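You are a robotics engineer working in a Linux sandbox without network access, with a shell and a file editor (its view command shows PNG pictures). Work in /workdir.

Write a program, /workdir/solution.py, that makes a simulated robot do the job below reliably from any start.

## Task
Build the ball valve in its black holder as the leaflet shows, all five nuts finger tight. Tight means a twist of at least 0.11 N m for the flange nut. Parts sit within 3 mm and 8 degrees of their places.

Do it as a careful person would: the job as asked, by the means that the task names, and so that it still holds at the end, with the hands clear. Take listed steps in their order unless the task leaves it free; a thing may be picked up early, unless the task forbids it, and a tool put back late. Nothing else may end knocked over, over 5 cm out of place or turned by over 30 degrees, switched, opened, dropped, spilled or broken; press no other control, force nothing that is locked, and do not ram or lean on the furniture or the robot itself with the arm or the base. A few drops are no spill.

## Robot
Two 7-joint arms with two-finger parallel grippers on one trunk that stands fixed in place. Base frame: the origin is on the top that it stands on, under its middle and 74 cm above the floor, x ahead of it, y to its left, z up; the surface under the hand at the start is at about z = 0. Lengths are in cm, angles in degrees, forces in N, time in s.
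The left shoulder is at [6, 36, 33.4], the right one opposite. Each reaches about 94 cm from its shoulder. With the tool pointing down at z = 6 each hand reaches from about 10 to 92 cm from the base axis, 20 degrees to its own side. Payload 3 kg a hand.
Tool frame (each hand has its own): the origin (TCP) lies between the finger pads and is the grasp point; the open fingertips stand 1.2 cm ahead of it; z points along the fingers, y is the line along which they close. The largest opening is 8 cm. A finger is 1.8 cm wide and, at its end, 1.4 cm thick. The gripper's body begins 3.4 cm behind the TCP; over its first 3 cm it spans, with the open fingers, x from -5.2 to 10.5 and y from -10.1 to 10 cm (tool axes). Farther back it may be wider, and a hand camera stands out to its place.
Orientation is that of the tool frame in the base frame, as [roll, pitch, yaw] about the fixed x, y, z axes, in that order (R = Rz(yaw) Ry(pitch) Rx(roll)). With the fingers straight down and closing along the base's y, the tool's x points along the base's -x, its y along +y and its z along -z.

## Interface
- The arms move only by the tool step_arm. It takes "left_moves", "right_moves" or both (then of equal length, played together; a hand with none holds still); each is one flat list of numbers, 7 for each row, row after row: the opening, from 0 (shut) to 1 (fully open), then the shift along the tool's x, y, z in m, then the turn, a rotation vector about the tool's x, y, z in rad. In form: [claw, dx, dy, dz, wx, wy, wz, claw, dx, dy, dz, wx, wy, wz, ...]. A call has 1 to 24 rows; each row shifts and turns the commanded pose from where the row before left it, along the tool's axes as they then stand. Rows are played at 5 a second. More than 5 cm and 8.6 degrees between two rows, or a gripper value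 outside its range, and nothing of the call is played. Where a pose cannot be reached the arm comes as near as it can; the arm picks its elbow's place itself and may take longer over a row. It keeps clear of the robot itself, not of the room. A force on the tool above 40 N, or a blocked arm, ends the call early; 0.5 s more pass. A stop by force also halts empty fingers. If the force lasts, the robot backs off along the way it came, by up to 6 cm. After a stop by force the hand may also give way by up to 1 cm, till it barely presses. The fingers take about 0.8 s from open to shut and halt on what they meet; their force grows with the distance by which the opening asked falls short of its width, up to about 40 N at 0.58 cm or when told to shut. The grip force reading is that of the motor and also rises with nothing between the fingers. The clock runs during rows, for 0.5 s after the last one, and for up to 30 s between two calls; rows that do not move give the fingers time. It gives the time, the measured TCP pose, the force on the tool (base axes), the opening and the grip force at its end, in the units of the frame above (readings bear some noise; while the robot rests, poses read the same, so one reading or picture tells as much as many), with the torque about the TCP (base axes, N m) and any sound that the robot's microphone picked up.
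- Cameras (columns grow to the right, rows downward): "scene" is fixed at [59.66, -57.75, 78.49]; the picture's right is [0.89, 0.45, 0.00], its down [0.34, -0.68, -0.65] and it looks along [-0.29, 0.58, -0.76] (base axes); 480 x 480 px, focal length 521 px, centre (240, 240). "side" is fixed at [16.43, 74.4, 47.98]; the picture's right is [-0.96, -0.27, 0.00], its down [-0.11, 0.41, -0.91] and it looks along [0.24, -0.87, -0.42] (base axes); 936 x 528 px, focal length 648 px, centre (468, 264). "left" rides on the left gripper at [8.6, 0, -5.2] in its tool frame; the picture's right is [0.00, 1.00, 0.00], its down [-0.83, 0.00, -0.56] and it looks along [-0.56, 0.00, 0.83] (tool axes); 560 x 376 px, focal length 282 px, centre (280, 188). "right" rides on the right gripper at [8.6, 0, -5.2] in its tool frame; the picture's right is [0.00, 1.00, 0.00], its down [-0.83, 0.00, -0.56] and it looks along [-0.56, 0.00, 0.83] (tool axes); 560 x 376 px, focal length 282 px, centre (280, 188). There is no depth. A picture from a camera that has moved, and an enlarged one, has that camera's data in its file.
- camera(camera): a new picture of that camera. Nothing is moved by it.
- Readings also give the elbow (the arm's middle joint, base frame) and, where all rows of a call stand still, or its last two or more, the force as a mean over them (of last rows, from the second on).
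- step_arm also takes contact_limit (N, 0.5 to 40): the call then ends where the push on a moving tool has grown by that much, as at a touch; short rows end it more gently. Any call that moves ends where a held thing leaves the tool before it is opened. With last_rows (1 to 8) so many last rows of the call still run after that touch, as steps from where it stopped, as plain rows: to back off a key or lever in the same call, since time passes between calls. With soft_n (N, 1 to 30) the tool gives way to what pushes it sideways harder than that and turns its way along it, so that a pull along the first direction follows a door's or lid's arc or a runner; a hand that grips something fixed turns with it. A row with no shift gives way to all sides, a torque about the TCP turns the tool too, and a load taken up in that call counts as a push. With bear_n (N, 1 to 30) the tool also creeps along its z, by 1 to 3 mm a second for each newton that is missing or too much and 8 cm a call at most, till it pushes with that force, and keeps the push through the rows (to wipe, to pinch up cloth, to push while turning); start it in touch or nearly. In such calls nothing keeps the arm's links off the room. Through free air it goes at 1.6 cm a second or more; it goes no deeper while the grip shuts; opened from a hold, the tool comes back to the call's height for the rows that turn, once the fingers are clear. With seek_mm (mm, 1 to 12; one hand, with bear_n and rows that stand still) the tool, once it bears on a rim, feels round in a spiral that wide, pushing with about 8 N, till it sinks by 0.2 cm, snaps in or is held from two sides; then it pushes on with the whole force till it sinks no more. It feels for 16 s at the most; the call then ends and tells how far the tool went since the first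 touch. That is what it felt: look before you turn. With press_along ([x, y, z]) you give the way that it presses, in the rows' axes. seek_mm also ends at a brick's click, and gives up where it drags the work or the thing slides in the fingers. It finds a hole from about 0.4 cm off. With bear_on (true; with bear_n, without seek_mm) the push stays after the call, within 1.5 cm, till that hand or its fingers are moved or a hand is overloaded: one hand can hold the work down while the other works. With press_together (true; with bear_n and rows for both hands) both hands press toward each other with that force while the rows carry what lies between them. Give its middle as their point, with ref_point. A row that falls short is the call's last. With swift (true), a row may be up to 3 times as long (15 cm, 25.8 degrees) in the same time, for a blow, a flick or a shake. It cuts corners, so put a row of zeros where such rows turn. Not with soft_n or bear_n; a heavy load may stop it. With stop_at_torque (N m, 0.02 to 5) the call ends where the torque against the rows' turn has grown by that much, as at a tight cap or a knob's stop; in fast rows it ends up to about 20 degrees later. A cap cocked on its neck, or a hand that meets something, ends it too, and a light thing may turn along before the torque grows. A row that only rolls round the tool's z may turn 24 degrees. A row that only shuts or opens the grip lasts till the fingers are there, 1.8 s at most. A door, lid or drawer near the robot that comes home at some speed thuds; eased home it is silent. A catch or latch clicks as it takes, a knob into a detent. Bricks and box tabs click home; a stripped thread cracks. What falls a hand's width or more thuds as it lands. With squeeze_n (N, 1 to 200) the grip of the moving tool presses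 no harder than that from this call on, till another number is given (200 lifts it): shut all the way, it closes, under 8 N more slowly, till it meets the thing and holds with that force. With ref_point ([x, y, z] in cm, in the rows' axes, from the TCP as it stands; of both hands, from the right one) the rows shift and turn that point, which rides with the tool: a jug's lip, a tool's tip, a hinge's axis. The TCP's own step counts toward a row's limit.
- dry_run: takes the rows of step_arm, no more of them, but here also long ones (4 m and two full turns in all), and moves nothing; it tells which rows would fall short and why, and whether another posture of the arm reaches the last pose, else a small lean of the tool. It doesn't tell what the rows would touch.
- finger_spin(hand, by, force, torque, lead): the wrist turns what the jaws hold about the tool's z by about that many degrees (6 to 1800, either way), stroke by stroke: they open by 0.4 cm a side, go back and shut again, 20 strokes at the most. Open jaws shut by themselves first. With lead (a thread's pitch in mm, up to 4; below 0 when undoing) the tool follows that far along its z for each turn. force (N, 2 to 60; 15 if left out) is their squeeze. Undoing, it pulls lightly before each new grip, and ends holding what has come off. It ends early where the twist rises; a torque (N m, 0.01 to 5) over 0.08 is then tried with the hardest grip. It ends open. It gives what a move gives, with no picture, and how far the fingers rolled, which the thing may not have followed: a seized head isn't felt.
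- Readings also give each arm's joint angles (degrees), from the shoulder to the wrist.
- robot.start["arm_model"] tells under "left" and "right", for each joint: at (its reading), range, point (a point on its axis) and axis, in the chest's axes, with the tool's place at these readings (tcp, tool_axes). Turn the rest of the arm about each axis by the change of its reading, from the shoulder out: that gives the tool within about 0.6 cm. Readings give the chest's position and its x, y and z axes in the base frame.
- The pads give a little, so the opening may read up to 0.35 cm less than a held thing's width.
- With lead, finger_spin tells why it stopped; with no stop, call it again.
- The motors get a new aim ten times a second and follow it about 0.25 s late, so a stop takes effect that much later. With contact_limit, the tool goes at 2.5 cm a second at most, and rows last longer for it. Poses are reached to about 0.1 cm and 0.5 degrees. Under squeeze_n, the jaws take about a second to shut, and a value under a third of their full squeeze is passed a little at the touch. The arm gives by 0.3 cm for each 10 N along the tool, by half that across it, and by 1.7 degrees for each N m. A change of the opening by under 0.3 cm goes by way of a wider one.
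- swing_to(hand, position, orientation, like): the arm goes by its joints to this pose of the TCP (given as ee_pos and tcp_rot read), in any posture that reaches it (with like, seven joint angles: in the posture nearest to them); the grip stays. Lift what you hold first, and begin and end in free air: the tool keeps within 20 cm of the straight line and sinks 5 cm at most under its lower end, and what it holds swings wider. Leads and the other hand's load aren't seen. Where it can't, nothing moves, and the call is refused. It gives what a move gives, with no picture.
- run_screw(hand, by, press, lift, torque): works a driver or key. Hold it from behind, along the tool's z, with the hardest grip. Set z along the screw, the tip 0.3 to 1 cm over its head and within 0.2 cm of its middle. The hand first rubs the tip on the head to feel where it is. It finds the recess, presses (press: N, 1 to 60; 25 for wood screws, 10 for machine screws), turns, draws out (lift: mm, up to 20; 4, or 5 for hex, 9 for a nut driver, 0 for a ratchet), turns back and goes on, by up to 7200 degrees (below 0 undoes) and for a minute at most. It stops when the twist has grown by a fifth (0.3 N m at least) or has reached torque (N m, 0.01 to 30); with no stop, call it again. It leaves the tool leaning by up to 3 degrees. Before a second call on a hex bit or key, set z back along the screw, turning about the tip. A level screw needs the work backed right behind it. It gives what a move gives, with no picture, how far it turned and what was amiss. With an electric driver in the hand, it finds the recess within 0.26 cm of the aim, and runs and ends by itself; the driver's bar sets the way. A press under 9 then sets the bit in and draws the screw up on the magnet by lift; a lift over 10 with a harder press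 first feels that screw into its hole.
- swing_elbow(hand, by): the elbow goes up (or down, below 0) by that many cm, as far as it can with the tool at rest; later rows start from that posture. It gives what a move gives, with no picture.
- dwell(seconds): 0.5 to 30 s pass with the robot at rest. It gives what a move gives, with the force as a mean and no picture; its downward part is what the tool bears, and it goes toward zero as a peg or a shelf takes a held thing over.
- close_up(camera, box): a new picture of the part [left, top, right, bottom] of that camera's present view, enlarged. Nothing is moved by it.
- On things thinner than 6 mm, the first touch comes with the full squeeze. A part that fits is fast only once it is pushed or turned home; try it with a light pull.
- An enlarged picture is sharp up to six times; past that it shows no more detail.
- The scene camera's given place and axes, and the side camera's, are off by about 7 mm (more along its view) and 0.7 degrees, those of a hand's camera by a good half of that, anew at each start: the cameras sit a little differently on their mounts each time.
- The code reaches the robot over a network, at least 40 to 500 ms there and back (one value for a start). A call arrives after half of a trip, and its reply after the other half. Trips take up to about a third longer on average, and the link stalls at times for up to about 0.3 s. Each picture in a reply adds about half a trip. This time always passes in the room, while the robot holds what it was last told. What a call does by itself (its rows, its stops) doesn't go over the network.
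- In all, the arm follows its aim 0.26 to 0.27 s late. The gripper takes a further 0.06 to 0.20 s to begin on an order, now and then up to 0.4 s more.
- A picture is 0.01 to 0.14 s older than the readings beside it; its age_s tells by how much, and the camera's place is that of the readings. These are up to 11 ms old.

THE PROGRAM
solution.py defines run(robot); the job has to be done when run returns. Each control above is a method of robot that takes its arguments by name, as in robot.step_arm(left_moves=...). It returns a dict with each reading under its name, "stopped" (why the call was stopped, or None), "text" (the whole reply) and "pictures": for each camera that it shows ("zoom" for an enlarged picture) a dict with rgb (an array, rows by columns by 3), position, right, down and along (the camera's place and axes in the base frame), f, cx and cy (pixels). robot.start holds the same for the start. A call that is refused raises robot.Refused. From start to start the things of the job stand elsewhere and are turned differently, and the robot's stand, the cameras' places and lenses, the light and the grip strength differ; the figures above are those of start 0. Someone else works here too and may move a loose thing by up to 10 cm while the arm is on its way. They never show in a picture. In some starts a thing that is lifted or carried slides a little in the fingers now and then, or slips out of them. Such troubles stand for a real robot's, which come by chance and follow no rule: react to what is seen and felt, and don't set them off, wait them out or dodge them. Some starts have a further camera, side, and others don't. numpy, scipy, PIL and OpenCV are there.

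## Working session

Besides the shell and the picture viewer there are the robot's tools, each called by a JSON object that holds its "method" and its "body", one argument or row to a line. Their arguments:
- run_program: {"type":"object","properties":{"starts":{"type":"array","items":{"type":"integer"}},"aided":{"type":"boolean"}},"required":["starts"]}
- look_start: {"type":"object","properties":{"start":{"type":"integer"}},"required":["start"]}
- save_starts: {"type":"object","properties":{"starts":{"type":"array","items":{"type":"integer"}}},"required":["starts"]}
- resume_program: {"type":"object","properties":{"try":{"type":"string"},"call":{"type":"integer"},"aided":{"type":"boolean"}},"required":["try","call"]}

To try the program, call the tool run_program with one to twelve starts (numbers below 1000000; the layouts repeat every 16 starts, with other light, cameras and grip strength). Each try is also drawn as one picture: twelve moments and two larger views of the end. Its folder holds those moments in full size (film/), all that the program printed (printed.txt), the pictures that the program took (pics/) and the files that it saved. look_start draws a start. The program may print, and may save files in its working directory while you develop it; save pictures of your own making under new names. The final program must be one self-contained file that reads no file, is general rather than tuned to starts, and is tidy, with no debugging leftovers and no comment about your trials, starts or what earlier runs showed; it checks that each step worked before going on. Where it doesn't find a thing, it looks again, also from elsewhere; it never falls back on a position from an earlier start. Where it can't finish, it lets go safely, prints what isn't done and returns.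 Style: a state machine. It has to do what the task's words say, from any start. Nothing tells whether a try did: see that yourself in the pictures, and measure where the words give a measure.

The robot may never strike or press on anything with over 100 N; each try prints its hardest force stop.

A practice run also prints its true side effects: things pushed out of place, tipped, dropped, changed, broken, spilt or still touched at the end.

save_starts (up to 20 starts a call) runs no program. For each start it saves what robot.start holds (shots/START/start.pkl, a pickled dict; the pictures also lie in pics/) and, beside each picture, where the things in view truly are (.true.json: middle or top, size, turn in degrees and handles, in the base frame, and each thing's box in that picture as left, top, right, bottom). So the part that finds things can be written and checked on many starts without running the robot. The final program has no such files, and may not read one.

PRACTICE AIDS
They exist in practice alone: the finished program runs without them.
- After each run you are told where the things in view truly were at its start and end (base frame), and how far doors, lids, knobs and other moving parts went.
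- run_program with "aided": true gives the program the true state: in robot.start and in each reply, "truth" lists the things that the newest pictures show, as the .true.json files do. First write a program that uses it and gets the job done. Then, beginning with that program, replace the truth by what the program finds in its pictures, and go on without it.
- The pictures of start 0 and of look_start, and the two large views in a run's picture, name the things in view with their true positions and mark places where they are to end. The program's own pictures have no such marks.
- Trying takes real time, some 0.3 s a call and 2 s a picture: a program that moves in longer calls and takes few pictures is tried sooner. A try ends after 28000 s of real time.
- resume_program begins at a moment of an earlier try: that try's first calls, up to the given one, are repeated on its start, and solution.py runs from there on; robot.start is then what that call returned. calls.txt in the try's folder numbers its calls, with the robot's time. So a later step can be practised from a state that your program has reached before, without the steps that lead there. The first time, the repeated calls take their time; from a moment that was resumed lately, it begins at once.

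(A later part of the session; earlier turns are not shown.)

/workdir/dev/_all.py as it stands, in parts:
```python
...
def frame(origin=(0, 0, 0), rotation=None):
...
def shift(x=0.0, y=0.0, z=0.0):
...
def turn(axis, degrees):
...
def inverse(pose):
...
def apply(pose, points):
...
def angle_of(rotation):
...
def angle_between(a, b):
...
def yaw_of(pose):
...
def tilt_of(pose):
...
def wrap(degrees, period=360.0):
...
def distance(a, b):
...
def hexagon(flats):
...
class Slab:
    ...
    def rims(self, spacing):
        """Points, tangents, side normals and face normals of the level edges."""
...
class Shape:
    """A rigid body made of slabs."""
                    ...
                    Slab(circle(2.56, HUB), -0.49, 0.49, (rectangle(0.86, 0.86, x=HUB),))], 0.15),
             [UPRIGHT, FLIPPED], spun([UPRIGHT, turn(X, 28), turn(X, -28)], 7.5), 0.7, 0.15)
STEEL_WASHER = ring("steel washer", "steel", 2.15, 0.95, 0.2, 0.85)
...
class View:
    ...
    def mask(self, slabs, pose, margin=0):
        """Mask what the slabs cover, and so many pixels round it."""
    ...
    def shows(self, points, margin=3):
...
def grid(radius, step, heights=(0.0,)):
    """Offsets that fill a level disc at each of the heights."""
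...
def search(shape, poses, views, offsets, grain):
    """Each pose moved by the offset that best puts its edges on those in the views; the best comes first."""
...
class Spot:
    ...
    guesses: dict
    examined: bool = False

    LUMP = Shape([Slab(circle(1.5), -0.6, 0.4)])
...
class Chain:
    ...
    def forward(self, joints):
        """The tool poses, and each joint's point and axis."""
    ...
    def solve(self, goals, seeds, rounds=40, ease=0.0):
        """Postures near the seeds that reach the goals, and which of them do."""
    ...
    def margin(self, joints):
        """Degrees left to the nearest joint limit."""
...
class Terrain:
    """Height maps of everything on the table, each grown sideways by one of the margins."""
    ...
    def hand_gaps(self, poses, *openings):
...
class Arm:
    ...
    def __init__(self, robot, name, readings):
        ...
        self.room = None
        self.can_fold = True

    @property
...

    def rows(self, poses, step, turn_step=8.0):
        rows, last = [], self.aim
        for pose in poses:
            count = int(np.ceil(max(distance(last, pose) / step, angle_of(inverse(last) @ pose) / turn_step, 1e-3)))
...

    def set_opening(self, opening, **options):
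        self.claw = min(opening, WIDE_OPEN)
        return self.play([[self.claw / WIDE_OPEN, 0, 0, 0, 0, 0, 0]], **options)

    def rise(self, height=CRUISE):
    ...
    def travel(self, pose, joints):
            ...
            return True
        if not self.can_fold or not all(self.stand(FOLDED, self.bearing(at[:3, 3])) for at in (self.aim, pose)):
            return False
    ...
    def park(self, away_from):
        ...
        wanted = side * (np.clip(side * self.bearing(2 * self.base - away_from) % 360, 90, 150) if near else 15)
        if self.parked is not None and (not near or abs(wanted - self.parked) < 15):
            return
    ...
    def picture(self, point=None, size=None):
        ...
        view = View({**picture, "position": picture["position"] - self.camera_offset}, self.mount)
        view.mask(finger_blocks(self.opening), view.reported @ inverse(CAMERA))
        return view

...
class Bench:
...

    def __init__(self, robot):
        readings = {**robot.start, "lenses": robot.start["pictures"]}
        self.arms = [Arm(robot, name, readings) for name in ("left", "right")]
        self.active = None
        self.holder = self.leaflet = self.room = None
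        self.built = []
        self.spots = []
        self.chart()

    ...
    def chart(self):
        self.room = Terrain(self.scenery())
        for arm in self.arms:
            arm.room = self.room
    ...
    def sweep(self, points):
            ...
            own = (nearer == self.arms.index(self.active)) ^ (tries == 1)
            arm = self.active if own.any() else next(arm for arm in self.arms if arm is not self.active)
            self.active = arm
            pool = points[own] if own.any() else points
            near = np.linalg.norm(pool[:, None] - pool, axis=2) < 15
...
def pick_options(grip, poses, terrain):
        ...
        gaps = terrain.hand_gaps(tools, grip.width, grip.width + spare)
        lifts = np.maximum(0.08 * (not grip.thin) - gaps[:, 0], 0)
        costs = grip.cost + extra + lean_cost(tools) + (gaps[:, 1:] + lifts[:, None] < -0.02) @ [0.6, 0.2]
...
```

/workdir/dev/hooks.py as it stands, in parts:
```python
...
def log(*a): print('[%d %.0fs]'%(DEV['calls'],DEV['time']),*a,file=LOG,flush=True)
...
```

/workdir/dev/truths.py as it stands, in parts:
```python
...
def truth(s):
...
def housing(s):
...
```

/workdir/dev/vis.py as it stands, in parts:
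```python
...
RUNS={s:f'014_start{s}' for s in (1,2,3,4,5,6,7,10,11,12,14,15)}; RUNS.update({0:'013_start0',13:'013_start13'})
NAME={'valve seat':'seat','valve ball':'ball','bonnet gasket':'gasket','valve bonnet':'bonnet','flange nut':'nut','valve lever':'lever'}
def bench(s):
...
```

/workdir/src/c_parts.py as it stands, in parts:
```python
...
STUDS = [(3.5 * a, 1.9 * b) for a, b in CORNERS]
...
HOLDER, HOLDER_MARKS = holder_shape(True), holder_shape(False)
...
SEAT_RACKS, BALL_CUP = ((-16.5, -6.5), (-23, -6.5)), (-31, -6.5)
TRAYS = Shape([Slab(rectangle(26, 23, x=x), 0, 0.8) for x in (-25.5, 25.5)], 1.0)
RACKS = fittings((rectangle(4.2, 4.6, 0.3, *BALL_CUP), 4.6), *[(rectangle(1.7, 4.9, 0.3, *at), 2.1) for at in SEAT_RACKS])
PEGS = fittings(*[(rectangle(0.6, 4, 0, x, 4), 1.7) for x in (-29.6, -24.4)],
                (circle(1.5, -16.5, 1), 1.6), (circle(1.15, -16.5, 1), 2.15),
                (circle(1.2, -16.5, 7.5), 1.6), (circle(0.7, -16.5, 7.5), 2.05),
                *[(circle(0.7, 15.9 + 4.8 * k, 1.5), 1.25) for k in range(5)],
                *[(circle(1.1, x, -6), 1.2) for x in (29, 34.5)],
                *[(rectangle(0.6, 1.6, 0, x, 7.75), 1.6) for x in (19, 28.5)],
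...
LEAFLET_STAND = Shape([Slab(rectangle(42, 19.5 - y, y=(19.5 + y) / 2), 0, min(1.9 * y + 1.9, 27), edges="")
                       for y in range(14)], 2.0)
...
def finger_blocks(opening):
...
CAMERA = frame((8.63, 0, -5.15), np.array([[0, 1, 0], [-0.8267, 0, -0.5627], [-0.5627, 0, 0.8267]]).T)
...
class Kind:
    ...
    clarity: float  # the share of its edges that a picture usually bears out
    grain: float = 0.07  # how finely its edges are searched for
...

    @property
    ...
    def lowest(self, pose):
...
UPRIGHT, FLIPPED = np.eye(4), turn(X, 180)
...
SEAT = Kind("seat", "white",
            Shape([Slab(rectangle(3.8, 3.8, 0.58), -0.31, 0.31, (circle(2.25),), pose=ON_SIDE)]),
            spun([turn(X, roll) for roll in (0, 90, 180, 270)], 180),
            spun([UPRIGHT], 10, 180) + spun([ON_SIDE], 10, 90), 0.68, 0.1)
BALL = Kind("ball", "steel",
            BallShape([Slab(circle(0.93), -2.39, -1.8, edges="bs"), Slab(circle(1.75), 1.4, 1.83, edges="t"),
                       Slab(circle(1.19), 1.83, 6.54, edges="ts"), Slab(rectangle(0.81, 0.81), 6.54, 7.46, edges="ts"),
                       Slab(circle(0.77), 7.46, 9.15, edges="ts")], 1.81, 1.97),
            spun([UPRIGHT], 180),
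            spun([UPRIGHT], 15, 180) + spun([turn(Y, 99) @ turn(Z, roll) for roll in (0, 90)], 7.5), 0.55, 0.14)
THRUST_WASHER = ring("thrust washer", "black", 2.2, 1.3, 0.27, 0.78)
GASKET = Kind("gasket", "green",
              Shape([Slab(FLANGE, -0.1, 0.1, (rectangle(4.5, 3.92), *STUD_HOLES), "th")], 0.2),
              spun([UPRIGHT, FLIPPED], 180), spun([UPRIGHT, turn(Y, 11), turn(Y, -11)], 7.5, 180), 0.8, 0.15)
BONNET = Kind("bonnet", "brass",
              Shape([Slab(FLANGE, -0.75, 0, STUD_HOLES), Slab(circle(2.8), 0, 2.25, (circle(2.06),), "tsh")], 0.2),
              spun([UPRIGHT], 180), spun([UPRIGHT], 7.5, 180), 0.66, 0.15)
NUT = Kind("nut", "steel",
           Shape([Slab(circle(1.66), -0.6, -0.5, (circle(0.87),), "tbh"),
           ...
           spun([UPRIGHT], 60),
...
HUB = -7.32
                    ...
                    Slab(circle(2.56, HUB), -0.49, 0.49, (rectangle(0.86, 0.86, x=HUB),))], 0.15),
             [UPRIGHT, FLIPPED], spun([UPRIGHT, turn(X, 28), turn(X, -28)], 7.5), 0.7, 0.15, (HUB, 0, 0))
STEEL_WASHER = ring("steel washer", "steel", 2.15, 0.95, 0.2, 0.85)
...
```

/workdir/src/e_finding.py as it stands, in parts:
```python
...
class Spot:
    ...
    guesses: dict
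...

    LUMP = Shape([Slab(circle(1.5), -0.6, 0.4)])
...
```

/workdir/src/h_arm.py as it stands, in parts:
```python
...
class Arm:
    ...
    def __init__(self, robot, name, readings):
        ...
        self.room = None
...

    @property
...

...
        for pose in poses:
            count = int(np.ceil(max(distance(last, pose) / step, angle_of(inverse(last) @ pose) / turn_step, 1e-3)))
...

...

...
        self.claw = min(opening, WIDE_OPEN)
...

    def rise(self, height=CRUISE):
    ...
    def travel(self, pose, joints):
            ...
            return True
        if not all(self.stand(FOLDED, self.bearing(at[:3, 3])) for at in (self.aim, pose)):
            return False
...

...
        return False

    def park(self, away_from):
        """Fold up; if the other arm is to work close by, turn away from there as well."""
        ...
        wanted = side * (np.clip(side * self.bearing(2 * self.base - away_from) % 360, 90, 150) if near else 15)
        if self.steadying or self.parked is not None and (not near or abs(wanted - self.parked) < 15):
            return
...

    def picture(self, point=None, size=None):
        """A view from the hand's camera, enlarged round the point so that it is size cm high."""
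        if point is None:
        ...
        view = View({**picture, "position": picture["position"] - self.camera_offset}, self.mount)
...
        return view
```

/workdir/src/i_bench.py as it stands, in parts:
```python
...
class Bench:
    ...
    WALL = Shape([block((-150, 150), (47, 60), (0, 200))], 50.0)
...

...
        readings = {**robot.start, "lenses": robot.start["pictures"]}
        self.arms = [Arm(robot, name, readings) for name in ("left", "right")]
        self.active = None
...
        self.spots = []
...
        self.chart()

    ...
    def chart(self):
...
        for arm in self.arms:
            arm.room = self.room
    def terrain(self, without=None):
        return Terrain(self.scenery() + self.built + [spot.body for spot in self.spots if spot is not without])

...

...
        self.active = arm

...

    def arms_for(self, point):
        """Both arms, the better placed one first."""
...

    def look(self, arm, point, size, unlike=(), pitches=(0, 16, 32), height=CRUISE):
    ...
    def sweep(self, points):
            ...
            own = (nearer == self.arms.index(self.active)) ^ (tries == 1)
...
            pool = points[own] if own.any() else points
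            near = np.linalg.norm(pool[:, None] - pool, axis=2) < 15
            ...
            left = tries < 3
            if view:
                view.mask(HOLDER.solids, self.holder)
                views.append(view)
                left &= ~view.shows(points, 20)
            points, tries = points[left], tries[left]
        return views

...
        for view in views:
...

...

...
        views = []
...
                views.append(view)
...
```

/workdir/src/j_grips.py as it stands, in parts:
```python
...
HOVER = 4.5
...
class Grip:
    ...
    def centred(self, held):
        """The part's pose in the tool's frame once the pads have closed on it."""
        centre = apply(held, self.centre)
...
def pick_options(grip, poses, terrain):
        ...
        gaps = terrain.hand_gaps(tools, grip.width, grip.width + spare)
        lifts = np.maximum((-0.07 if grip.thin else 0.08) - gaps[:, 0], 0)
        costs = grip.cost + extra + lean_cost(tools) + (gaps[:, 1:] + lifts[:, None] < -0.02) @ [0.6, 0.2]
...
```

```bash
cd /workdir && ls src && python3 - <<'E'
import re
def sub(f,a,b,n=1):
    s=open(f).read(); assert s.count(a)>=1,(f,a); open(f,'w').write(s.replace(a,b,n))
# parts
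sub('src/c_parts.py','''    grain: float = 0.07  # how finely its edges are searched for
''','''    grain: float = 0.07  # how finely its edges are searched for
    focus: tuple = (0, 0, 0)  # the point that has to be put in place most exactly
''')
sub('src/c_parts.py','''turn(X, -28)], 7.5), 0.7, 0.15)''','''turn(X, -28)], 7.5), 0.7, 0.15, (HUB, 0, 0))''')
# spot
sub('src/e_finding.py','''    examined: bool = False
''','''    views: list = field(default_factory=list)  # the close views, once it has been examined
''')
# arm
sub('src/h_arm.py','''        self.can_fold = True
''','''        self.steadying = False
''')
sub('src/h_arm.py','''if not self.can_fold or not all(''','''if not all(''')
sub('src/h_arm.py','''        if self.parked is not None and (not near''','''        if self.steadying or self.parked is not None and (not near''')
sub('src/h_arm.py','''    def picture(self, point=None, size=None):
        """A view from the hand's camera, enlarged round the point so that it is size cm high."""''','''    def picture(self, point=None, size=None):
        """A view from the hand's camera, enlarged round the point so that it is size cm high."""''')
sub('src/h_arm.py','''        view.mask(finger_blocks(self.opening), view.reported @ inverse(CAMERA))
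''','''        view.blockers.append((Shape(finger_blocks(self.opening), 5.0), self.pose))
''')
sub('src/h_arm.py','''    def set_opening(self, opening, **options):
        self.claw = min(opening, WIDE_OPEN)
        return self.play([[self.claw / WIDE_OPEN, 0, 0, 0, 0, 0, 0]], **options)
''','''    def pause(self, count=1):
        """Rows that stand still, so that the fingers can move."""
        return [[self.claw / WIDE_OPEN, 0, 0, 0, 0, 0, 0]] * count

    def set_opening(self, opening):
        self.claw = min(opening, WIDE_OPEN)
        return self.play(self.pause(2))
''')
sub('src/h_arm.py','''    def rows(self, poses, step, turn_step=8.0):
        rows, last = [], self.aim
''','''    def rows(self, poses, step, turn_step=8.0, start=None):
        rows, last = [], self.aim if start is None else start
''')
sub('src/h_arm.py','''    def park(self, away_from):''','''    def get_above(self, tool, joints):
        """Travel to a high pose from which the tool can sink straight to this pose, and say whether it can."""
        for height in (CRUISE, CRUISE - 6, CRUISE - 12):
            high = at_height(tool, max(height, tool[2, 3] + 6))
            (posture,), (reached,) = self.chain.solve(high[None], joints[None])
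            if reached and self.chain.margin(posture) > 2:
                return self.travel(high, posture) and self.can_move(tool)
        return False

    def park(self, away_from):''')
# bench
sub('src/i_bench.py','''[spot.body for spot in self.spots if spot is not without])

    def use(self, arm, point):
        """Get the other arm out of the way of work at this point."""
        other, = (each for each in self.arms if each is not arm)
        other.park(point)
        self.active = arm
''','''[spot.body for spot in self.spots if spot is not without])

    def other(self, arm):
        return self.arms[1 - self.arms.index(arm)]

    def use(self, arm, *points):
        """Get the other arm out of the way of work at these points."""
        other = self.other(arm)
        other.park(min(points, key=lambda point: np.linalg.norm(point - other.base)))
        self.active = arm
''')
sub('src/i_bench.py','''            arm = self.active if own.any() else next(arm for arm in self.arms if arm is not self.active)
            self.active = arm
''','''            arm = self.active = self.active if own.any() else self.other(self.active)
''')
sub('src/i_bench.py','''            if view:
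                view.mask(HOLDER.solids, self.holder)
                views.append(view)
                left &= ~view.shows(points, 20)
            points, tries = points[left], tries[left]
        return views
''','''            if view:
                view.mask(HOLDER.solids, self.holder)
                views.append(view)
                left &= ~view.shows(points, 20)
            points, tries = points[left], tries[left]
        return views

    def survey(self, around=None, radius=16):
        """Note what lies on the table, or on the part of it round a point."""
        area = apply(self.holder, self.TABLE) if around is None else around * [1, 1, 0] + grid(radius, 2.5)
        area = area[apply(inverse(self.holder), area)[:, 1] < 30]
        views = self.sweep(area)
        racked = [spot for spot in self.spots if spot.kind is SEAT]
        for view in views:
            view.mask(LEAFLET_STAND.solids, self.leaflet, 8)
            for shape, pose in [(RACKS, self.holder)] + self.built + [spot.body for spot in racked]:
                view.mask(shape.solids, pose, 2)
        self.spots = [spot for spot in self.spots if spot in racked or np.linalg.norm(area - spot.point, axis=1).min() > 4]
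        wanted = [kind for kind in KINDS if self.wanted.count(kind) > len(racked) * (kind is SEAT)]
        self.spots += find_spots(views, area, self.spots + self.blanks, wanted, self.ground)
        pegs = apply(self.holder, PEGS.rims[0])
        for spot in self.spots:
            if not spot.views and np.linalg.norm((pegs - spot.point)[:, :2], axis=1).min() < 1:
                spot.guesses = {kind: (pose, worth - 0.15) for kind, (pose, worth) in spot.guesses.items()}

    def note_racks(self):
        """The racks' places are worth a close look in any case."""
        for kind, (x, y) in zip((SEAT, SEAT, BALL), (*SEAT_RACKS, BALL_CUP)):
            pose = self.holder @ shift(x, y, 0.8 - kind.lowest(UPRIGHT))
            self.spots.append(Spot(pose[:3, 3], {kind: (pose, 0.8)}))

    def examine(self, spot, kind):
        """Look closely at a spot to learn what lies there, and just how."""
        point, size = spot.guesses[kind][0][:3, 3], 2 * kind.reach + 5
        kinds = [each for each in spot.guesses if each is kind or each in self.wanted and spot.merit(each) > 0.6]
        views = []
        for arm in self.arms_for(point):
            while len(views) < 3 and (view := self.look(arm, point, size, views)):
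                view.blockers += [(RACKS, self.holder), (HOLDER, self.holder)] + self.built
                views.append(view)
                if len(views) > 1:
                    spot.guesses = guess(kinds, views, point, 1.5, self.ground).guesses
                    if not 0.6 < spot.merit(kind) < 0.95:
                        break
            if len(views) > 1:
                break
        spot.views = views
        if len(views) < 2 or spot.kind is None or spot.merit(spot.kind) < 0.8:
            self.spots.remove(spot)
            self.blanks.append(Spot(point, {kind: (frame(point), 0.0)}))
            return False
        found = spot.kind
        spot.guesses = {found: (settled(found, spot.pose, views, self.ground), spot.merit(found))}
        spot.point = spot.pose[:3, 3]
        self.spots = [other for other in self.spots if other.views or not spot.covers(other.pose[:3, 3], 0.5)]
        return found is kind

    def find(self, kind, passed=()):
        """A part of this kind, freshly examined.  Where one has gone from its spot, it is sought round there."""
        self.blanks = []
        for surveys in range(3):
            if surveys:
                self.survey()
            for _ in range(8):
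                spots = [spot for spot in self.spots if spot.promise(kind) > 0.3 and spot not in passed]
                if not spots:
                    break
                spot = max(spots, key=lambda spot: spot.promise(kind))
                sure = spot.kind is kind and spot.merit(kind) > 0.85
                if self.examine(spot, kind):
                    if self.wanted.count(kind) == 1:
                        self.forget(kind, spot)
                    return spot
                if sure and spot not in self.spots:
                    self.survey(spot.point)
        raise Trouble(f"no {kind.name} is to be seen")

    def forget(self, kind, but):
        """No other spot can be of this kind."""
        for spot in self.spots:
            if spot is not but:
                spot.guesses.pop(kind, None)
        self.spots = [spot for spot in self.spots if spot.guesses]
''')
sub('src/i_bench.py','''
    def __init__(self, robot):
        readings''','''    TABLE = np.array([(x, y, 0) for x in np.arange(-45, 54, 2.5) for y in np.arange(-30, 29, 2.5)])

    def __init__(self, robot, wanted):
        readings''')
sub('src/i_bench.py','''        self.holder = self.leaflet = self.room = None
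        self.built = []
        self.spots = []
''','''        self.holder = self.leaflet = self.room = self.ground = None
        self.wanted = wanted  # the kind of each part that is still loose
        self.built = []  # the shape and pose of each part that is in place
        self.spots = []
        self.blanks = []  # spots that turned out to be nothing
''')
sub('src/i_bench.py','''        self.room = Terrain(self.scenery())
''','''        self.room = Terrain(self.scenery() + self.built)
        self.ground = Terrain([] if self.holder is None else [(TRAYS, self.holder)])
''')
sub('src/j_grips.py','''np.maximum(0.08 * (not grip.thin) - gaps[:, 0], 0)''','''np.maximum((-0.07 if grip.thin else 0.08) - gaps[:, 0], 0)''')
E
cat > src/k_job.py <<'E'
# ---------------------------------------------------------------- the job


@dataclass(eq=False)
class Step:
    """One part of the leaflet.  The heights are counted from its place, which is in the holder's frame."""
    kind: Kind
    place: np.ndarray
    entry: float  # where it first meets what guides it
    release: float  # from where it finds home by itself
    on_stem: bool = False


STEPS = [
    Step(SEAT, shift(-1.9, 0, 4), 4.15, 1.9),
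    Step(SEAT, shift(1.9, 0, 4), 4.15, 1.9),
    Step(BALL, shift(z=4), 5.0, 0.3),
    Step(THRUST_WASHER, shift(z=6.0), 7.35, 4.3, True),
    Step(GASKET, shift(z=6.4), 2.45, 1.5),
    Step(BONNET, shift(z=7.3), 6.65, 1.5, True),
    *[Step(NUT, shift(*stud, 7.98), 1.35, 0.95) for stud in STUDS],
    Step(PACKING_RING, shift(z=8.87), 4.7, 1.5, True),
    Step(BUSH, shift(z=9.9), 3.95, 0.6, True),
    Step(LEVER, shift(-HUB, 0, 11.1), 2.6, 0.3, True),
    Step(STEEL_WASHER, shift(z=11.7), 1.6, 1.1, True),
    Step(NUT, shift(z=12.4), 1.4, 1.0, True),
]
STEM_TOP = 13.15
THREAD_PITCH = 0.125
STROKE = 60.0  # degrees that a nut is turned between two grips
SNUG = 0.1  # the twist, in N m, that ends the quick strokes
TIGHT = 0.18  # the twist that a nut is left with
SETBACKS = 8  # how often one step may go wrong


class Job:
    """The state machine.  Each state does one thing, checks it and returns the next state."""

    def __init__(self, robot):
        self.todo = list(STEPS)
        self.bench = Bench(robot, [step.kind for step in STEPS])
        self.setbacks = 0
        self.ball = None  # the ball's pose, once it is in
        self.spot = None  # where the present part lies
        self.passed = []  # spots whose parts could not be taken
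        self.arm = self.grip = None
        self.held = None  # the part's pose in the tool's frame
        self.placing = None  # how the hand will put it in
        self.placed = None  # where it was seen after that

    @property
    def step(self):
        return self.todo[0]

    @property
    def kind(self):
        return self.step.kind

    def run(self, state=None):
        state = state or self.survey
        while state:
            state = self.advance(state)

    def advance(self, state):
        try:
            return state()
        except Trouble as trouble:
            print(f"{self.kind.name}: {trouble}" if self.todo else trouble)
            self.setbacks += 1
            return self.recover if self.setbacks <= SETBACKS else self.give_up

    # ------------------------------------------------------------ states

    def survey(self):
        self.bench.find_fixtures()
        self.bench.note_racks()
        self.bench.survey()
        self.bench.find(BALL)
        return self.find

    def find(self):
        self.spot = self.bench.find(self.kind, self.passed)
        return self.pick

    def pick(self):
        """Take the part, after one more look from close above it."""
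        terrain = self.bench.terrain(self.spot)
        plans = plan(self.bench, self.kind, self.spot.pose, self.goals(), self.step.release, terrain)
        reach = self.approach(plans, self.goal(0)[:3, 3])
        if reach is None:
            raise Trouble("it cannot be reached")
        arm, kind = self.arm, self.kind
        view = self.close_view(apply(reach.part, reach.grip.centre), kind)
        part = fit(kind.shape, reach.part, self.spot.views + [view], (0.1, 0.1, 0.05, 2, 2, 3), (0.2, 0.12, 0.07, 0.05))
        if merit(kind, part, [view]) < 0.6:
            raise Trouble("it has moved")
        self.close_on(reach, part)
        self.bench.spots.remove(self.spot)
        self.haul(shift(z=2) @ arm.aim, step=0.5)
        self.haul(shift(z=HOVER - 2) @ arm.aim)
        self.measure_held()
        return self.carry

    def carry(self):
        """Bring the part to just above its place."""
        terrain = self.bench.terrain()
        options = place_options(self.grip, self.held, self.goals(), self.step.release, terrain)
        for option in diverse(reachable(self.arm, options, self.arm.joints, self.step.entry + 3), 4):
            self.placing = option
            self.twin = inverse(self.goal(0)) @ option.part
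            if self.bring(self.tool(self.step.entry + 1.3), self.tool(option.lift), option.joints, terrain):
                break
        else:
            raise Trouble("its place cannot be reached")
        before = self.held
        self.measure_held()
        slid = distance(before, self.held) > 0.3 or angle_of(inverse(before) @ self.held) > 5
        return self.carry if slid else self.insert

    def insert(self):
        """Lower the part onto or into its place, and let go."""
        arm, step = self.arm, self.step
        nudges = [(0, 0), (0, 0)] + [radius * n for radius in (0.08, 0.16) for n in hexagon(1).normals]
        for nudge in nudges:
            arm.aim = arm.pose
            aside = shift(*nudge)
            self.haul(aside @ self.tool(step.entry + 0.3), step=0.5)
            heights = np.linspace(step.entry + 0.3, self.placing.lift + 0.03, 5)[1:]
            self.haul(*[aside @ self.tool(height) for height in heights], step=0.15, contact_limit=4)
            if self.height(arm.pose @ self.held @ inverse(self.twin)) < step.release + 0.1:
                self.let_go()
                return self.check
            self.haul(at_height(arm.aim, self.tool(step.entry + 1.0)[2, 3]), step=0.5)
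            self.measure_held()
        raise Trouble("it does not go in")

    def check(self):
        """See where the part has come to rest."""
        kind, point = self.kind, apply(self.goal(0), self.kind.focus)
        views = []
        for rise in (6, 10):
            self.arm.move(shift(z=rise) @ self.arm.aim)
            views.append(self.close_view(point + 2.5 * Z, BONNET))
        self.measure_ball(views)
        self.placed, worth = self.seek_placed(views)
        for _ in range(2):
            if worth < 0.8 and (view := self.bench.look(self.arm, point + 2.5 * Z, 12, views)):
                view.blockers += [(HOLDER, self.bench.holder)] + self.bench.built
                views.append(view)
                self.placed, worth = self.seek_placed(views)
        if worth < 0.65:
            self.bench.survey(point)
            raise Trouble("it is not in its place")
        if kind is NUT and self.height(self.placed) < self.step.release + 0.15:
            return self.screw
        if self.height(self.placed) > 0.22:
            self.spot = Spot(self.placed[:3, 3], {kind: (self.placed, worth)}, views)
            self.bench.spots.append(self.spot)
            self.setbacks += 1
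            return self.pick
        return self.tick_off

    def screw(self):
        """Turn the nut down in strokes, and tighten it."""
        if self.step.on_stem:
            self.steady_lever()
        terrain = self.bench.terrain()
        reach = self.approach(spin_options(self.bench, self.placed, self.goal(0), terrain), self.goal(0)[:3, 3])
        if reach is None:
            raise Trouble("the fingers cannot get at it")
        arm, axis = self.arm, self.goal(0)[:3, 3]

        def tool(roll):
            return shift(z=self.height(self.placed)) @ frame(axis) @ turn(Z, -roll) @ frame(-axis) @ reach.tool

        arm.aim = arm.pose
        arm.move(shift(z=1) @ tool(-STROKE / 2))
        arm.move(tool(-STROKE / 2), step=0.3, contact_limit=5)
        for _ in range(12):
            rows, last = [], arm.aim
            for k in range(6):
                sunk = [shift(z=-THREAD_PITCH * (k + share) / 6) for share in (0, 1)]
                for claw, goal in ((1.1, sunk[1] @ tool(STROKE / 2)), (2.1, sunk[1] @ tool(-STROKE / 2))):
                    arm.claw = claw
                    rows += arm.pause() + arm.rows([goal], 1.0, 23.0, last)
                    last = goal
            stopped = arm.play(rows, stop_at_torque=SNUG)
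            if stopped and self.tighten(tool):
                arm.set_opening(2.1)
                arm.move(shift(z=HOVER) @ arm.aim)
                self.measure_nut()
                return self.tick_off
            arm.set_opening(2.1)
            self.measure_nut()
            arm.move(tool(-STROKE / 2), turn_step=8)
        raise Trouble("it does not get tight")

    def tick_off(self):
        self.bench.built.append((self.kind.shape, self.placed))
        self.bench.wanted.remove(self.kind)
        self.bench.chart()
        if self.kind is BALL:
            self.ball = self.placed
        self.todo.pop(0)
        self.setbacks, self.passed = 0, []
        return self.find if self.todo else self.finish

    def recover(self):
        if self.held is not None:
            return self.give_up
        if self.arm:
            self.arm.rise()
        return self.find

    def finish(self):
        for arm in sorted(self.bench.arms, key=lambda arm: arm.steadying):
            if arm.steadying:
                arm.steadying = False
                arm.set_opening(4)
            if arm.parked is None:
                arm.park(self.bench.holder[:3, 3])

    def give_up(self):
        print("Not done:", ", ".join(step.kind.name for step in self.todo))

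    # ------------------------------------------------------------ places

    def goal(self, height):
        """The pose that the part should have at this height above its place."""
        holder, step = self.bench.holder, self.step
        pose = shift(z=height) @ holder @ step.place
        if not step.on_stem:
            return pose
        if step.kind is LEVER:
            pose = shift(z=height) @ holder @ turn(Z, self.ball_yaw()) @ step.place
        along = min(step.kind.lowest(pose), STEM_TOP) - self.ball[2, 3]
        lean = (apply(self.ball, along * Z) - holder[:3, 3]) * [1, 1, 0]
        return frame(lean * (np.clip((height - 2.5) / 2, 0, 1) if step.kind is BONNET else 1)) @ pose

    def goals(self):
        return self.goal(0) @ np.array(self.kind.twins)

    def tool(self, height):
        return self.goal(height) @ self.twin @ inverse(self.held)

    def height(self, part):
        return (apply(part, self.kind.focus) - apply(self.goal(0), self.kind.focus))[2]

    def ball_yaw(self):
        return wrap(yaw_of(self.ball) - yaw_of(self.bench.holder), 180)

    # ------------------------------------------------------------ moves

    def approach(self, options, *points):
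        """Go to hover over the first of the options that an arm really reaches."""
        for option in options:
            tool = shift(z=option.lift) @ option.tool
            self.bench.use(option.arm, tool[:3, 3], *points)
            self.arm, self.grip = option.arm, option.grip
            if self.arm.get_above(tool, option.joints):
                self.arm.claw = min(option.opening, WIDE_OPEN)
                if not self.arm.move(shift(z=HOVER) @ tool):
                    return option
        return None

    def close_on(self, reach, part):
        arm = self.arm
        tool = shift(z=reach.lift) @ part @ inverse(reach.part) @ reach.tool
        arm.aim = arm.pose
        if not arm.move(shift(z=1.5) @ tool, step=1.5):
            arm.move(tool, step=0.2, contact_limit=4)
        if arm.pose[2, 3] > tool[2, 3] + 0.3:
            raise Trouble("the fingers met something")
        arm.set_opening(0)
        if abs(arm.opening - reach.grip.width + 0.1) > 0.3:
            arm.set_opening(reach.opening)
            raise Trouble("the grip missed")
        self.held = reach.grip.centred(inverse(arm.pose) @ part)

    def haul(self, *poses, **options):
        """Move with the part in hand."""
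        stopped = self.arm.move(*poses, **options)
        self.check_grip()
        return stopped

    def check_grip(self):
        if self.arm.opening < 0.3:
            self.held = None
            point = self.arm.pose[:3, 3]
            self.arm.set_opening(WIDE_OPEN)
            self.bench.survey(point)
            raise Trouble("it slipped out")

    def bring(self, hover, low, joints, terrain):
        """Carry the part to the hovering pose, no higher than it has to go, if the low pose is in reach from there."""
        arm = self.arm
        self.bench.use(arm, hover[:3, 3])
        way = arm.chain.forward(np.linspace(arm.joints, arm.chain.solve(hover[None], joints[None])[0][0], 61))[0]
        way[0], way[-1] = arm.aim, hover
        load = apply(self.held, self.kind.shape.rims[0, ::3])
        gaps = np.minimum(terrain.hand_gaps(way, self.grip.width), terrain.gaps(way, load))[:, 2]
        needed = ndimage.maximum_filter1d(way[:, 2, 3] - gaps + 2, 9)
        needed[0], needed[-1] = max(needed[0], way[0, 2, 3]), max(needed[-1], hover[2, 3])
        heights = np.minimum(np.maximum.accumulate(needed), np.maximum.accumulate(needed[::-1])[::-1])
        path = [at_height(pose, z) for pose, z in zip(way[::4], heights[::4])]
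        if arm.can_move(*path, low):
            return not self.haul(*path, hover)
        arrived = arm.get_above(low, joints)
        self.check_grip()
        return arrived and not self.haul(hover)

    def let_go(self):
        self.arm.set_opening(self.placing.opening)
        self.held = None

    def tighten(self, tool):
        arm = self.arm
        arm.set_opening(0)
        for _ in range(15):
            arm.play(arm.rows([arm.aim @ turn(Z, 2)], 1.0) + arm.pause(3))
            log('   tighten', yaw_of(arm.pose), arm.torque, arm.opening)
            if abs(arm.torque) > TIGHT:
                return True
        return False

    def steady_lever(self):
        raise Trouble("todo")

    # ------------------------------------------------------------ measuring

    def close_view(self, point, kind):
        view = self.arm.picture(point, min(2 * kind.reach + 2, 10))
        view.blockers += [(RACKS, self.bench.holder), (HOLDER, self.bench.holder)] + self.bench.built
        return view

    def measure_held(self):
        """See how the part sits between the fingers."""
        kind, tool = self.kind, self.arm.pose
        prior = tool @ self.held
        view = self.close_view(apply(prior, kind.focus), kind)
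        lever = prior[:3, 3] - apply(prior, self.grip.centre)
        x, y, z = tool[:3, :3].T
        spread = np.array([np.r_[0.05 * x, 0, 0, 0], np.r_[0.03 * y, 0, 0, 0], np.r_[0.1 * Z, 0, 0, 0]]
                          + [np.radians(degrees) * np.r_[np.cross(axis, lever), axis]
                             for axis, degrees in ((x, 1), (y, 4), (z, 1))]).T
        part = fit(kind.shape, prior, [view], spread, (0.25, 0.15, 0.1, 0.06, 0.04))
        worth = merit(kind, part, [view])
        self.held = inverse(tool) @ part
        return worth

    def measure_ball(self, views):
        if self.ball is not None:
            index = next(k for k, (shape, _) in enumerate(self.bench.built) if shape is BALL.shape)
            blockers = [view.blockers for view in views]
            for view in views:
                view.blockers = [body for body in view.blockers if body[0] is not BALL.shape]
            upright = self.bench.holder @ shift(z=4) @ turn(Z, self.ball_yaw())
            self.ball = fit(BALL.shape, self.ball, views, (0.03, 0.03, 0.02, 1.5, 1.5, 15), prior=upright)
            self.bench.built[index] = BALL.shape, self.ball
            for view, bodies in zip(views, blockers):
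                view.blockers = bodies

    def seek_placed(self, views):
        kind, step = self.kind, self.step
        poses = [self.goal(0) @ turn(Z, yaw) for yaw in (range(0, 60, 10) if kind is NUT else [0])]
        offsets = grid(0.1, 0.1, np.arange(0, step.entry + 0.5, 0.1))
        found = [pose for _, pose in search(kind.shape, poses, views, offsets, kind.grain)[:2]]
        return best_fit(kind, [self.goal(0)] + found, views, (0.05, 0.05, 0.15, 3, 3, 6))

    def measure_nut(self):
        view = self.close_view(self.placed[:3, 3], NUT)
        poses = [self.placed @ turn(Z, yaw) for yaw in range(0, 60, 10)]
        found = search(NUT.shape, poses, [view], grid(0, 1, np.arange(-0.25, 0.1, 0.04)), 0.05)[:2]
        self.placed, worth = best_fit(NUT, [pose for _, pose in found], [view], (0.02, 0.02, 0.1, 0.5, 0.5, 8))
        return worth


def run(robot):
    Job(robot).run()
E
cat >> src/j_grips.py <<'E'


def plan(bench, kind, pose, goals, release, terrain):
    """Ways to pick the part from which the same arm can bring it to one of the goals, the best first."""
    poses, choices, plans = pose @ np.array(kind.twins), [], []
    for grip in grips_of(kind):
        picks = pick_options(grip, poses, terrain)
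        places = place_options(grip, inverse(grip.tool), goals, release, terrain) if picks else []
        if places:
            choices.append((min(pick.cost for pick in picks) + min(place.cost for place in places), picks, places))
    for least, picks, places in sorted(choices, key=lambda choice: choice[0]):
        if len(diverse(plans, 6)) == 6 and least > min(option.cost for option in plans) - 0.2:
            break
        for arm in bench.arms:
            starts = reachable(arm, picks, arm.joints, 10)
            ends = reachable(arm, places, arm.joints, 8) if starts else []
            for start in starts if ends else []:
                onward = min(end.cost + 0.08 * np.abs(end.joints - start.joints).max() for end in ends)
                plans.append(replace(start, cost=start.cost + onward + bench.awkwardness(arm, pose[:3, 3])))
    return diverse(plans, 6)


def spin_options(bench, nut, home, terrain):
    """Upright poses of the hand round a nut that is home, from which it can roll half a stroke either way."""
    grip = min(grips_of(NUT), key=lambda grip: grip.cost)
    rolls = np.array([turn(Z, roll) for roll in np.linspace(-0.5, 0.7, 7) * STROKE])
    options = []
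    for yaw in range(0, 360, 10):
        tool = home @ turn(Z, yaw) @ grip.tool
        gaps = terrain.hand_gaps(tool @ rolls, 1.3, 2.1).min(0)
        if gaps[0] > 0:
            options.append(Reach(tool, nut, (gaps[1:] < 0) @ [1.0, 0.3], nut[2, 3] - home[2, 3], grip, 2.1))
    found = []
    for arm in [arm for arm in bench.arms if not arm.steadying]:
        for option in reachable(arm, options, arm.joints, 10):
            room = min(option.joints[6] - arm.chain.low[6], arm.chain.high[6] - option.joints[6])
            if np.degrees(room) > STROKE:
                found.append(replace(option, cost=option.cost + bench.awkwardness(arm, nut[:3, 3])))
    return diverse(found, 4)
E
python3 - <<'E'
def sub(f,a,b,n=1):
    s=open(f).read(); assert s.count(a)>=1,(f,a); open(f,'w').write(s.replace(a,b,n))
sub('/workdir/src/i_bench.py','''    def arms_for(self, point):
        """Both arms, the better placed one first."""
        return sorted(self.arms, key=lambda arm: abs(np.linalg.norm(point - arm.base) - 47) - 14 * (arm is self.active))
''','''    def awkwardness(self, arm, point):
        return 0.02 * abs(np.linalg.norm(point - arm.base) - 47) + 0.28 * (arm is not self.active)

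    def arms_for(self, point):
        """Both arms, the better placed one first."""
        return sorted(self.arms, key=lambda arm: self.awkwardness(arm, point))
''')
E
cat dev/plan1.py | head -40; cat dev/truths.py
```

```text
a_head.py
b_shapes.py
c_parts.py
d_vision.py
e_finding.py
f_kinematics.py
g_terrain.py
h_arm.py
i_bench.py
j_grips.py
exec(open('/workdir/dev/vis.py').read())
class R0:
    def __init__(s,n): s.start=pickle.load(open(f'/workdir/shots/{n}/start.pkl','rb'))
t0=time.time()
for K in KINDS:
    G=grips_of(K); print(K.name,len(G),[(round(g.bite(inverse(g.tool)),2)) for g in G[:22]],'%.1f'%(time.time()-t0))
import json,glob,numpy as np
def truth(s):
    out={}
    for f in glob.glob(f'/workdir/shots/{s%16}/pics/*.true.json'):
        for t in json.load(open(f))['things']: out[(t['name'],tuple(t['centre']))]=t
    return list(out.values())
def housing(s):
    T=truth(s); S=[t for t in T if 'seat' in t['name']]; yaw=S[0]['yaw']; a=np.radians(yaw); R=np.array([[np.cos(a),np.sin(a)],[-np.sin(a),np.cos(a)]])
    p=max((R@np.array(t['centre'][:2]) for t in S),key=lambda p:p[0])
    return R.T@(p+[16.5,6.5]),yaw,R,len(S)
if __name__=='__main__':
  for s in range(16):
    T=truth(s); c,yaw,R,n=housing(s)
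    print(s,'H',c.round(1),yaw,n,end=' | ')
    for t in sorted(T,key=lambda t:t['name']):
        if 'housing' in t['name'] or 'seat' in t['name'] or 'thrust' in t['name']: continue
        p=R@(np.array(t['centre'][:2])-c)
        if abs(p[0])>75 or abs(p[1])>60: continue
        print(t['name'].split()[-1][:4],'%.0f,%.0f'%tuple(p),('z%.1f'%t['centre'][2] if 'leaf' not in t['name'] else 'yaw%d'%(t['yaw']-yaw))+('t%d'%t['tilt'] if t.get('tilt') else ''),end='; ')
    print()
```

```bash
cd /workdir && head -5 runs/014_start1/calls.txt | cut -c1-200; tail -2 runs/014_start1/calls.txt | cut -c1-200; tail -3 runs/014_start1/log.txt; cat > dev/plan2.py <<'E'
exec(open('/workdir/dev/vis.py').read())
from truths import truth,housing
class R0:
    def __init__(s,n): s.start=pickle.load(open(f'/workdir/shots/{n}/start.pkl','rb'))
KN={k.name:k for k in KINDS}
def setup(s):
    j=Job(R0(s)); b=j.bench; c,yaw,R,n=housing(s); b.holder=shift(*c)@turn(Z,yaw)
    T=truth(s)
    if s in RUNS: 
        B=pickle.load(open(f'/workdir/runs/{RUNS[s]}/bench.pkl','rb')); b.leaflet=B['leaflet']; b.holder=B['holder']; T=B['truth']
    else:
        L=[t for t in T if 'leaflet' in t['name']][0]; b.leaflet=shift(*L['centre'][:2])@turn(Z,L['yaw'])@shift(y=-9.65)
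    b.chart(); b.active=b.arms[0]
    for t in T:
        n=NAME.get(t['name'],t['name'])
        if n not in KN or np.linalg.norm(t['centre'])>100: continue
        K=KN[n]; A=turn(Z,t['yaw'])
        if t['tilt']>30 and K is not LEVER: A=A@turn(Y,t['tilt'])@turn(Z,30*(K is NUT))
        P=shift(*t['centre'][:2])@A
        if K is LEVER: P=P@shift(x=-HUB-4.95)
        if K is BALL: P=P@shift(z=-3.4)
        P[2,3]+=t['foot_top_z'][0]-K.lowest(P)
        if K in(GASKET,LEVER,BONNET) and t['tilt']: P[2,3]=t['centre'][2]+(-.8 if K is BONNET else 0)
        b.spots.append(Spot(P[:3,3],{K:(P,1.)}))
    return j
if __name__=='__main__':
  for s in [int(a) for a in sys.argv[1:]]:
    j=setup(s); b=j.bench; out=[]; t0=time.time()
    while j.todo:
        K=j.kind; sp=[x for x in b.spots if x.kind is K]
        if sp:
            sp=sp[0]; t1=time.time(); P=plan(b,K,sp.pose,j.goals(),j.step.release,b.terrain(sp))
            out.append('%s:%s'%(K.name[:4],'%d/%.1f%s l%d'%(len(P),P[0].cost,P[0].arm.name[0],angle_between(P[0].tool[:3,2],-Z)) if P else 'NONE t%d %s'%(tilt_of(sp.pose),sp.point.round())))
            b.spots.remove(sp)
        j.placed=j.goal(0)
        if K is NUT:
            O=spin_options(b,shift(z=.8)@j.placed,j.placed,b.terrain()); out[-1]+=' spin%d/%.1f'%(len(O),O[0].cost if O else -1)
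        j.tick_off()
    print(s,'%.0fs'%(time.time()-t0),' | '.join(out))
E
export OMP_NUM_THREADS=1; (python3 dev/plan2.py 0 1 2 3 4 5 6 7 > v/p1.txt 2>&1 &  python3 dev/plan2.py 8 9 10 11 12 13 14 15 > v/p2.txt 2>&1; wait); cat v/p1.txt v/p2.txt
```

```text
1 1.1 s step_arm
2 3.7 s swing_to
3 6.0 s swing_to
4 8.3 s swing_to
5 8.4 s camera
86 137.8 s swing_to
87 138.0 s close_up
[59 98s] holder [36.042, 11.026, 0.0] -90.05 leaflet [-9.68 14.09  0.  ] 1.7169075382841044 offset [-0.   -0.11  0.03] pics 14 cpu 2.359053993
[87 138s] swept 12 cpu 2.916125554
0 5s seat:6/1.2r l0 | seat:6/1.4r l0 | ball:6/0.5r l0 | thru:6/1.5r l0 | gask:6/0.9l l0 | bonn:6/0.6l l0 | nut:6/1.0l l0 spin2/1.4 | nut:6/1.6l l0 spin2/1.4 | nut:5/1.7r l10 spin2/1.4 | nut:4/1.9l l0 spin2/1.4 | pack:2/1.1l l0 | glan:6/0.6l l0 | leve:6/0.5l l0 | stee:6/0.7l l0 | nut:6/1.4l l0 spin4/1.4
1 5s seat:6/1.4r l0 | seat:6/1.6r l0 | ball:6/1.8l l19 | thru:6/1.7r l0 | gask:6/1.6l l0 | bonn:6/0.8l l0 | nut:6/1.1r l0 spin2/1.4 | nut:6/1.0r l0 spin2/1.9 | nut:6/1.0l l0 spin2/1.5 | nut:6/1.6l l10 spin2/1.7 | pack:4/3.1l l9 | glan:6/0.6l l0 | leve:5/1.4l l0 | stee:NONE t0 [45. 29.  1.] | nut:NONE t101 [49. -3.  1.] spin4/1.6
2 5s seat:6/1.3l l0 | seat:6/1.8r l9 | ball:6/0.9r l0 | thru:6/1.6l l11 | gask:NONE t0 [11. 14.  2.] | bonn:6/0.9l l0 | nut:6/1.3l l0 spin4/1.5 | nut:6/1.5r l0 spin4/1.4 | nut:6/1.6r l9 spin2/1.5 | nut:6/1.2r l0 spin2/1.4 | pack:6/1.0l l0 | glan:NONE t32 [ 52. -12.   1.] | leve:5/0.8l l0 | stee:NONE t0 [21. 10.  1.] | nut:6/1.8l l9 spin4/1.5
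3 4s seat:6/1.3r l0 | seat:6/1.5r l0 | ball:6/0.5r l0 | thru:6/1.5r l0 | gask:2/2.4r l3 | bonn:6/1.3l l9 | nut:6/1.7r l19 spin2/1.4 | nut:6/1.2r l0 spin2/1.8 | nut:NONE t101 [ 18. -25.   0.] spin2/1.5 | nut:6/1.6r l19 spin2/1.8 | pack:6/1.2l l0 | glan:6/0.5l l0 | leve:6/1.1l l0 | stee:NONE t0 [39. 24.  1.] | nut:6/1.8l l9 spin4/1.6
4 6s seat:6/1.3r l0 | seat:6/1.5r l0 | ball:6/0.8l l9 | thru:6/1.6r l0 | gask:6/1.6l l0 | bonn:6/1.0l l0 | nut:6/1.1r l0 spin2/1.3 | nut:6/1.0l l0 spin2/1.6 | nut:6/1.0l l0 spin2/1.4 | nut:6/1.0l l0 spin2/1.5 | pack:6/0.9l l0 | glan:6/0.9l l0 | leve:5/0.7l l0 | stee:6/0.8l l0 | nut:6/0.9l l0 spin4/1.4
5 5s seat:6/1.4r l0 | seat:6/1.6r l0 | ball:6/2.0r l19 | thru:6/1.7r l0 | gask:5/1.4l l0 | bonn:6/0.8r l0 | nut:NONE t101 [36. -0.  0.] spin2/1.4 | nut:6/1.7r l9 spin2/1.9 | nut:6/0.7l l0 spin2/1.5 | nut:6/1.1r l0 spin2/1.7 | pack:4/0.9l l0 | glan:6/0.7l l0 | leve:6/1.2l l0 | stee:NONE t0 [43. 29.  1.] | nut:NONE t101 [ 49. -14.   1.] spin4/1.6
6 5s seat:6/1.3r l0 | seat:6/1.5r l0 | ball:6/1.5l l19 | thru:6/1.6r l0 | gask:4/1.3r l0 | bonn:6/0.8r l0 | nut:NONE t101 [33. 17.  0.] spin2/1.4 | nut:6/1.5l l0 spin2/1.7 | nut:6/3.0l l19 spin2/1.5 | nut:6/2.2l l17 spin2/1.8 | pack:6/1.5l l0 | glan:6/0.5l l0 | leve:6/0.8l l0 | stee:NONE t0 [37. 22.  1.] | nut:6/1.0l l0 spin4/1.6
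7 4s seat:6/1.3r l0 | seat:6/1.5r l0 | ball:6/1.0r l9 | thru:6/1.6r l0 | gask:5/1.9l l7 | bonn:6/0.7r l0 | nut:6/0.9l l0 spin2/1.4 | nut:4/1.8r l9 spin2/1.8 | nut:6/1.0r l0 spin2/1.5 | nut:6/1.5r l10 spin2/1.8 | pack:6/1.2r l0 | glan:6/1.4r l9 | leve:3/2.1l l39 | stee:NONE t0 [32. 27.  1.] | nut:6/1.4r l0 spin4/1.6
8 5s seat:6/1.2r l0 | seat:6/1.4r l0 | ball:6/0.5r l0 | thru:6/1.5r l0 | gask:6/1.0l l0 | bonn:6/0.3l l0 | nut:4/2.4l l0 spin2/1.4 | nut:6/1.5l l0 spin2/1.4 | nut:6/1.0l l0 spin2/1.4 | nut:6/1.1l l0 spin2/1.4 | pack:6/1.3r l0 | glan:6/0.7l l0 | leve:4/0.9l l0 | stee:NONE t0 [42. 19.  1.] | nut:6/1.0l l0 spin4/1.4
9 4s seat:6/1.3r l0 | seat:6/1.5r l0 | ball:6/1.1l l19 | thru:6/1.6r l0 | gask:3/2.8l l19 | bonn:6/0.2l l0 | nut:6/1.2l l0 spin2/1.3 | nut:6/1.6l l0 spin2/1.6 | nut:6/0.9l l0 spin2/1.4 | nut:6/1.0l l0 spin2/1.5 | pack:6/1.6r l0 | glan:6/0.6r l0 | leve:5/0.7l l0 | stee:NONE t0 [42. 23.  1.] | nut:6/1.2l l0 spin4/1.4
10 5s seat:6/1.1r l0 | seat:6/1.4r l0 | ball:6/1.4r l10 | thru:6/1.4r l0 | gask:6/1.2r l0 | bonn:6/0.9l l0 | nut:6/0.7l l0 spin2/1.4 | nut:6/0.8l l0 spin2/1.4 | nut:6/2.9l l29 spin2/1.4 | nut:6/2.2r l19 spin2/1.4 | pack:6/0.8l l0 | glan:6/1.2r l0 | leve:2/1.3l l9 | stee:NONE t0 [39. 16.  1.] | nut:6/0.7l l0 spin4/1.4
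11 4s seat:6/1.3r l0 | seat:6/1.5r l0 | ball:NONE t99 [56. 28. -0.] | thru:6/1.6r l0 | gask:6/1.9l l7 | bonn:6/0.5l l0 | nut:6/1.6r l10 spin2/1.4 | nut:6/1.2l l0 spin2/1.7 | nut:6/1.1r l0 spin2/1.4 | nut:6/1.3l l0 spin2/1.4 | pack:6/0.8l l0 | glan:6/0.5l l0 | leve:3/2.3l l9 | stee:NONE t0 [42. 27.  1.] | nut:6/1.1l l0 spin4/1.4
12 4s seat:6/1.3r l0 | seat:6/1.5r l0 | ball:6/1.0l l9 | thru:6/1.6r l0 | gask:6/1.7r l0 | bonn:6/0.4l l0 | nut:6/1.1r l0 spin2/1.4 | nut:6/1.3l l9 spin2/1.7 | nut:6/1.2l l0 spin2/1.4 | nut:6/1.1l l0 spin2/1.4 | pack:6/1.0l l0 | glan:6/2.0l l14 | leve:5/0.5l l0 | stee:NONE t0 [41. 25.  1.] | nut:6/1.2r l0 spin4/1.4
13 5s seat:6/0.8l l0 | seat:6/1.0l l0 | ball:6/0.1l l0 | thru:6/1.0l l0 | gask:6/1.4l l0 | bonn:6/1.0l l0 | nut:6/3.1r l19 spin2/1.7 | nut:6/0.9l l0 spin2/1.6 | nut:6/2.1r l9 spin1/1.7 | nut:6/1.7l l9 spin2/1.7 | pack:6/4.1r l29 | glan:6/0.6l l0 | leve:2/3.3r l0 | stee:6/2.6l l0 | nut:6/0.8l l0 spin4/1.7
14 5s seat:6/1.4r l0 | seat:6/1.6r l0 | ball:6/1.2l l19 | thru:6/1.7r l0 | gask:4/2.8l l11 | bonn:6/0.6r l0 | nut:5/1.5l l9 spin2/1.4 | nut:6/2.7r l20 spin2/1.9 | nut:6/1.1r l0 spin2/1.5 | nut:6/1.0r l0 spin2/1.7 | pack:6/1.0l l0 | glan:6/1.1l l0 | leve:5/0.4l l0 | stee:NONE t0 [42. 30.  1.] | nut:NONE t101 [49. -2.  0.] spin4/1.6
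15 5s seat:6/1.3l l0 | seat:6/2.2r l9 | ball:6/0.2l l0 | thru:6/1.5l l11 | gask:2/1.2r l0 | bonn:6/0.4l l0 | nut:6/1.2r l0 spin4/1.5 | nut:6/1.5r l9 spin4/1.4 | nut:6/1.7r l9 spin2/1.5 | nut:6/1.2l l0 spin2/1.4 | pack:6/1.0l l0 | glan:6/1.4r l9 | leve:5/1.9r l19 | stee:NONE t0 [21.  9.  1.] | nut:6/1.3l l0 spin4/1.5
```

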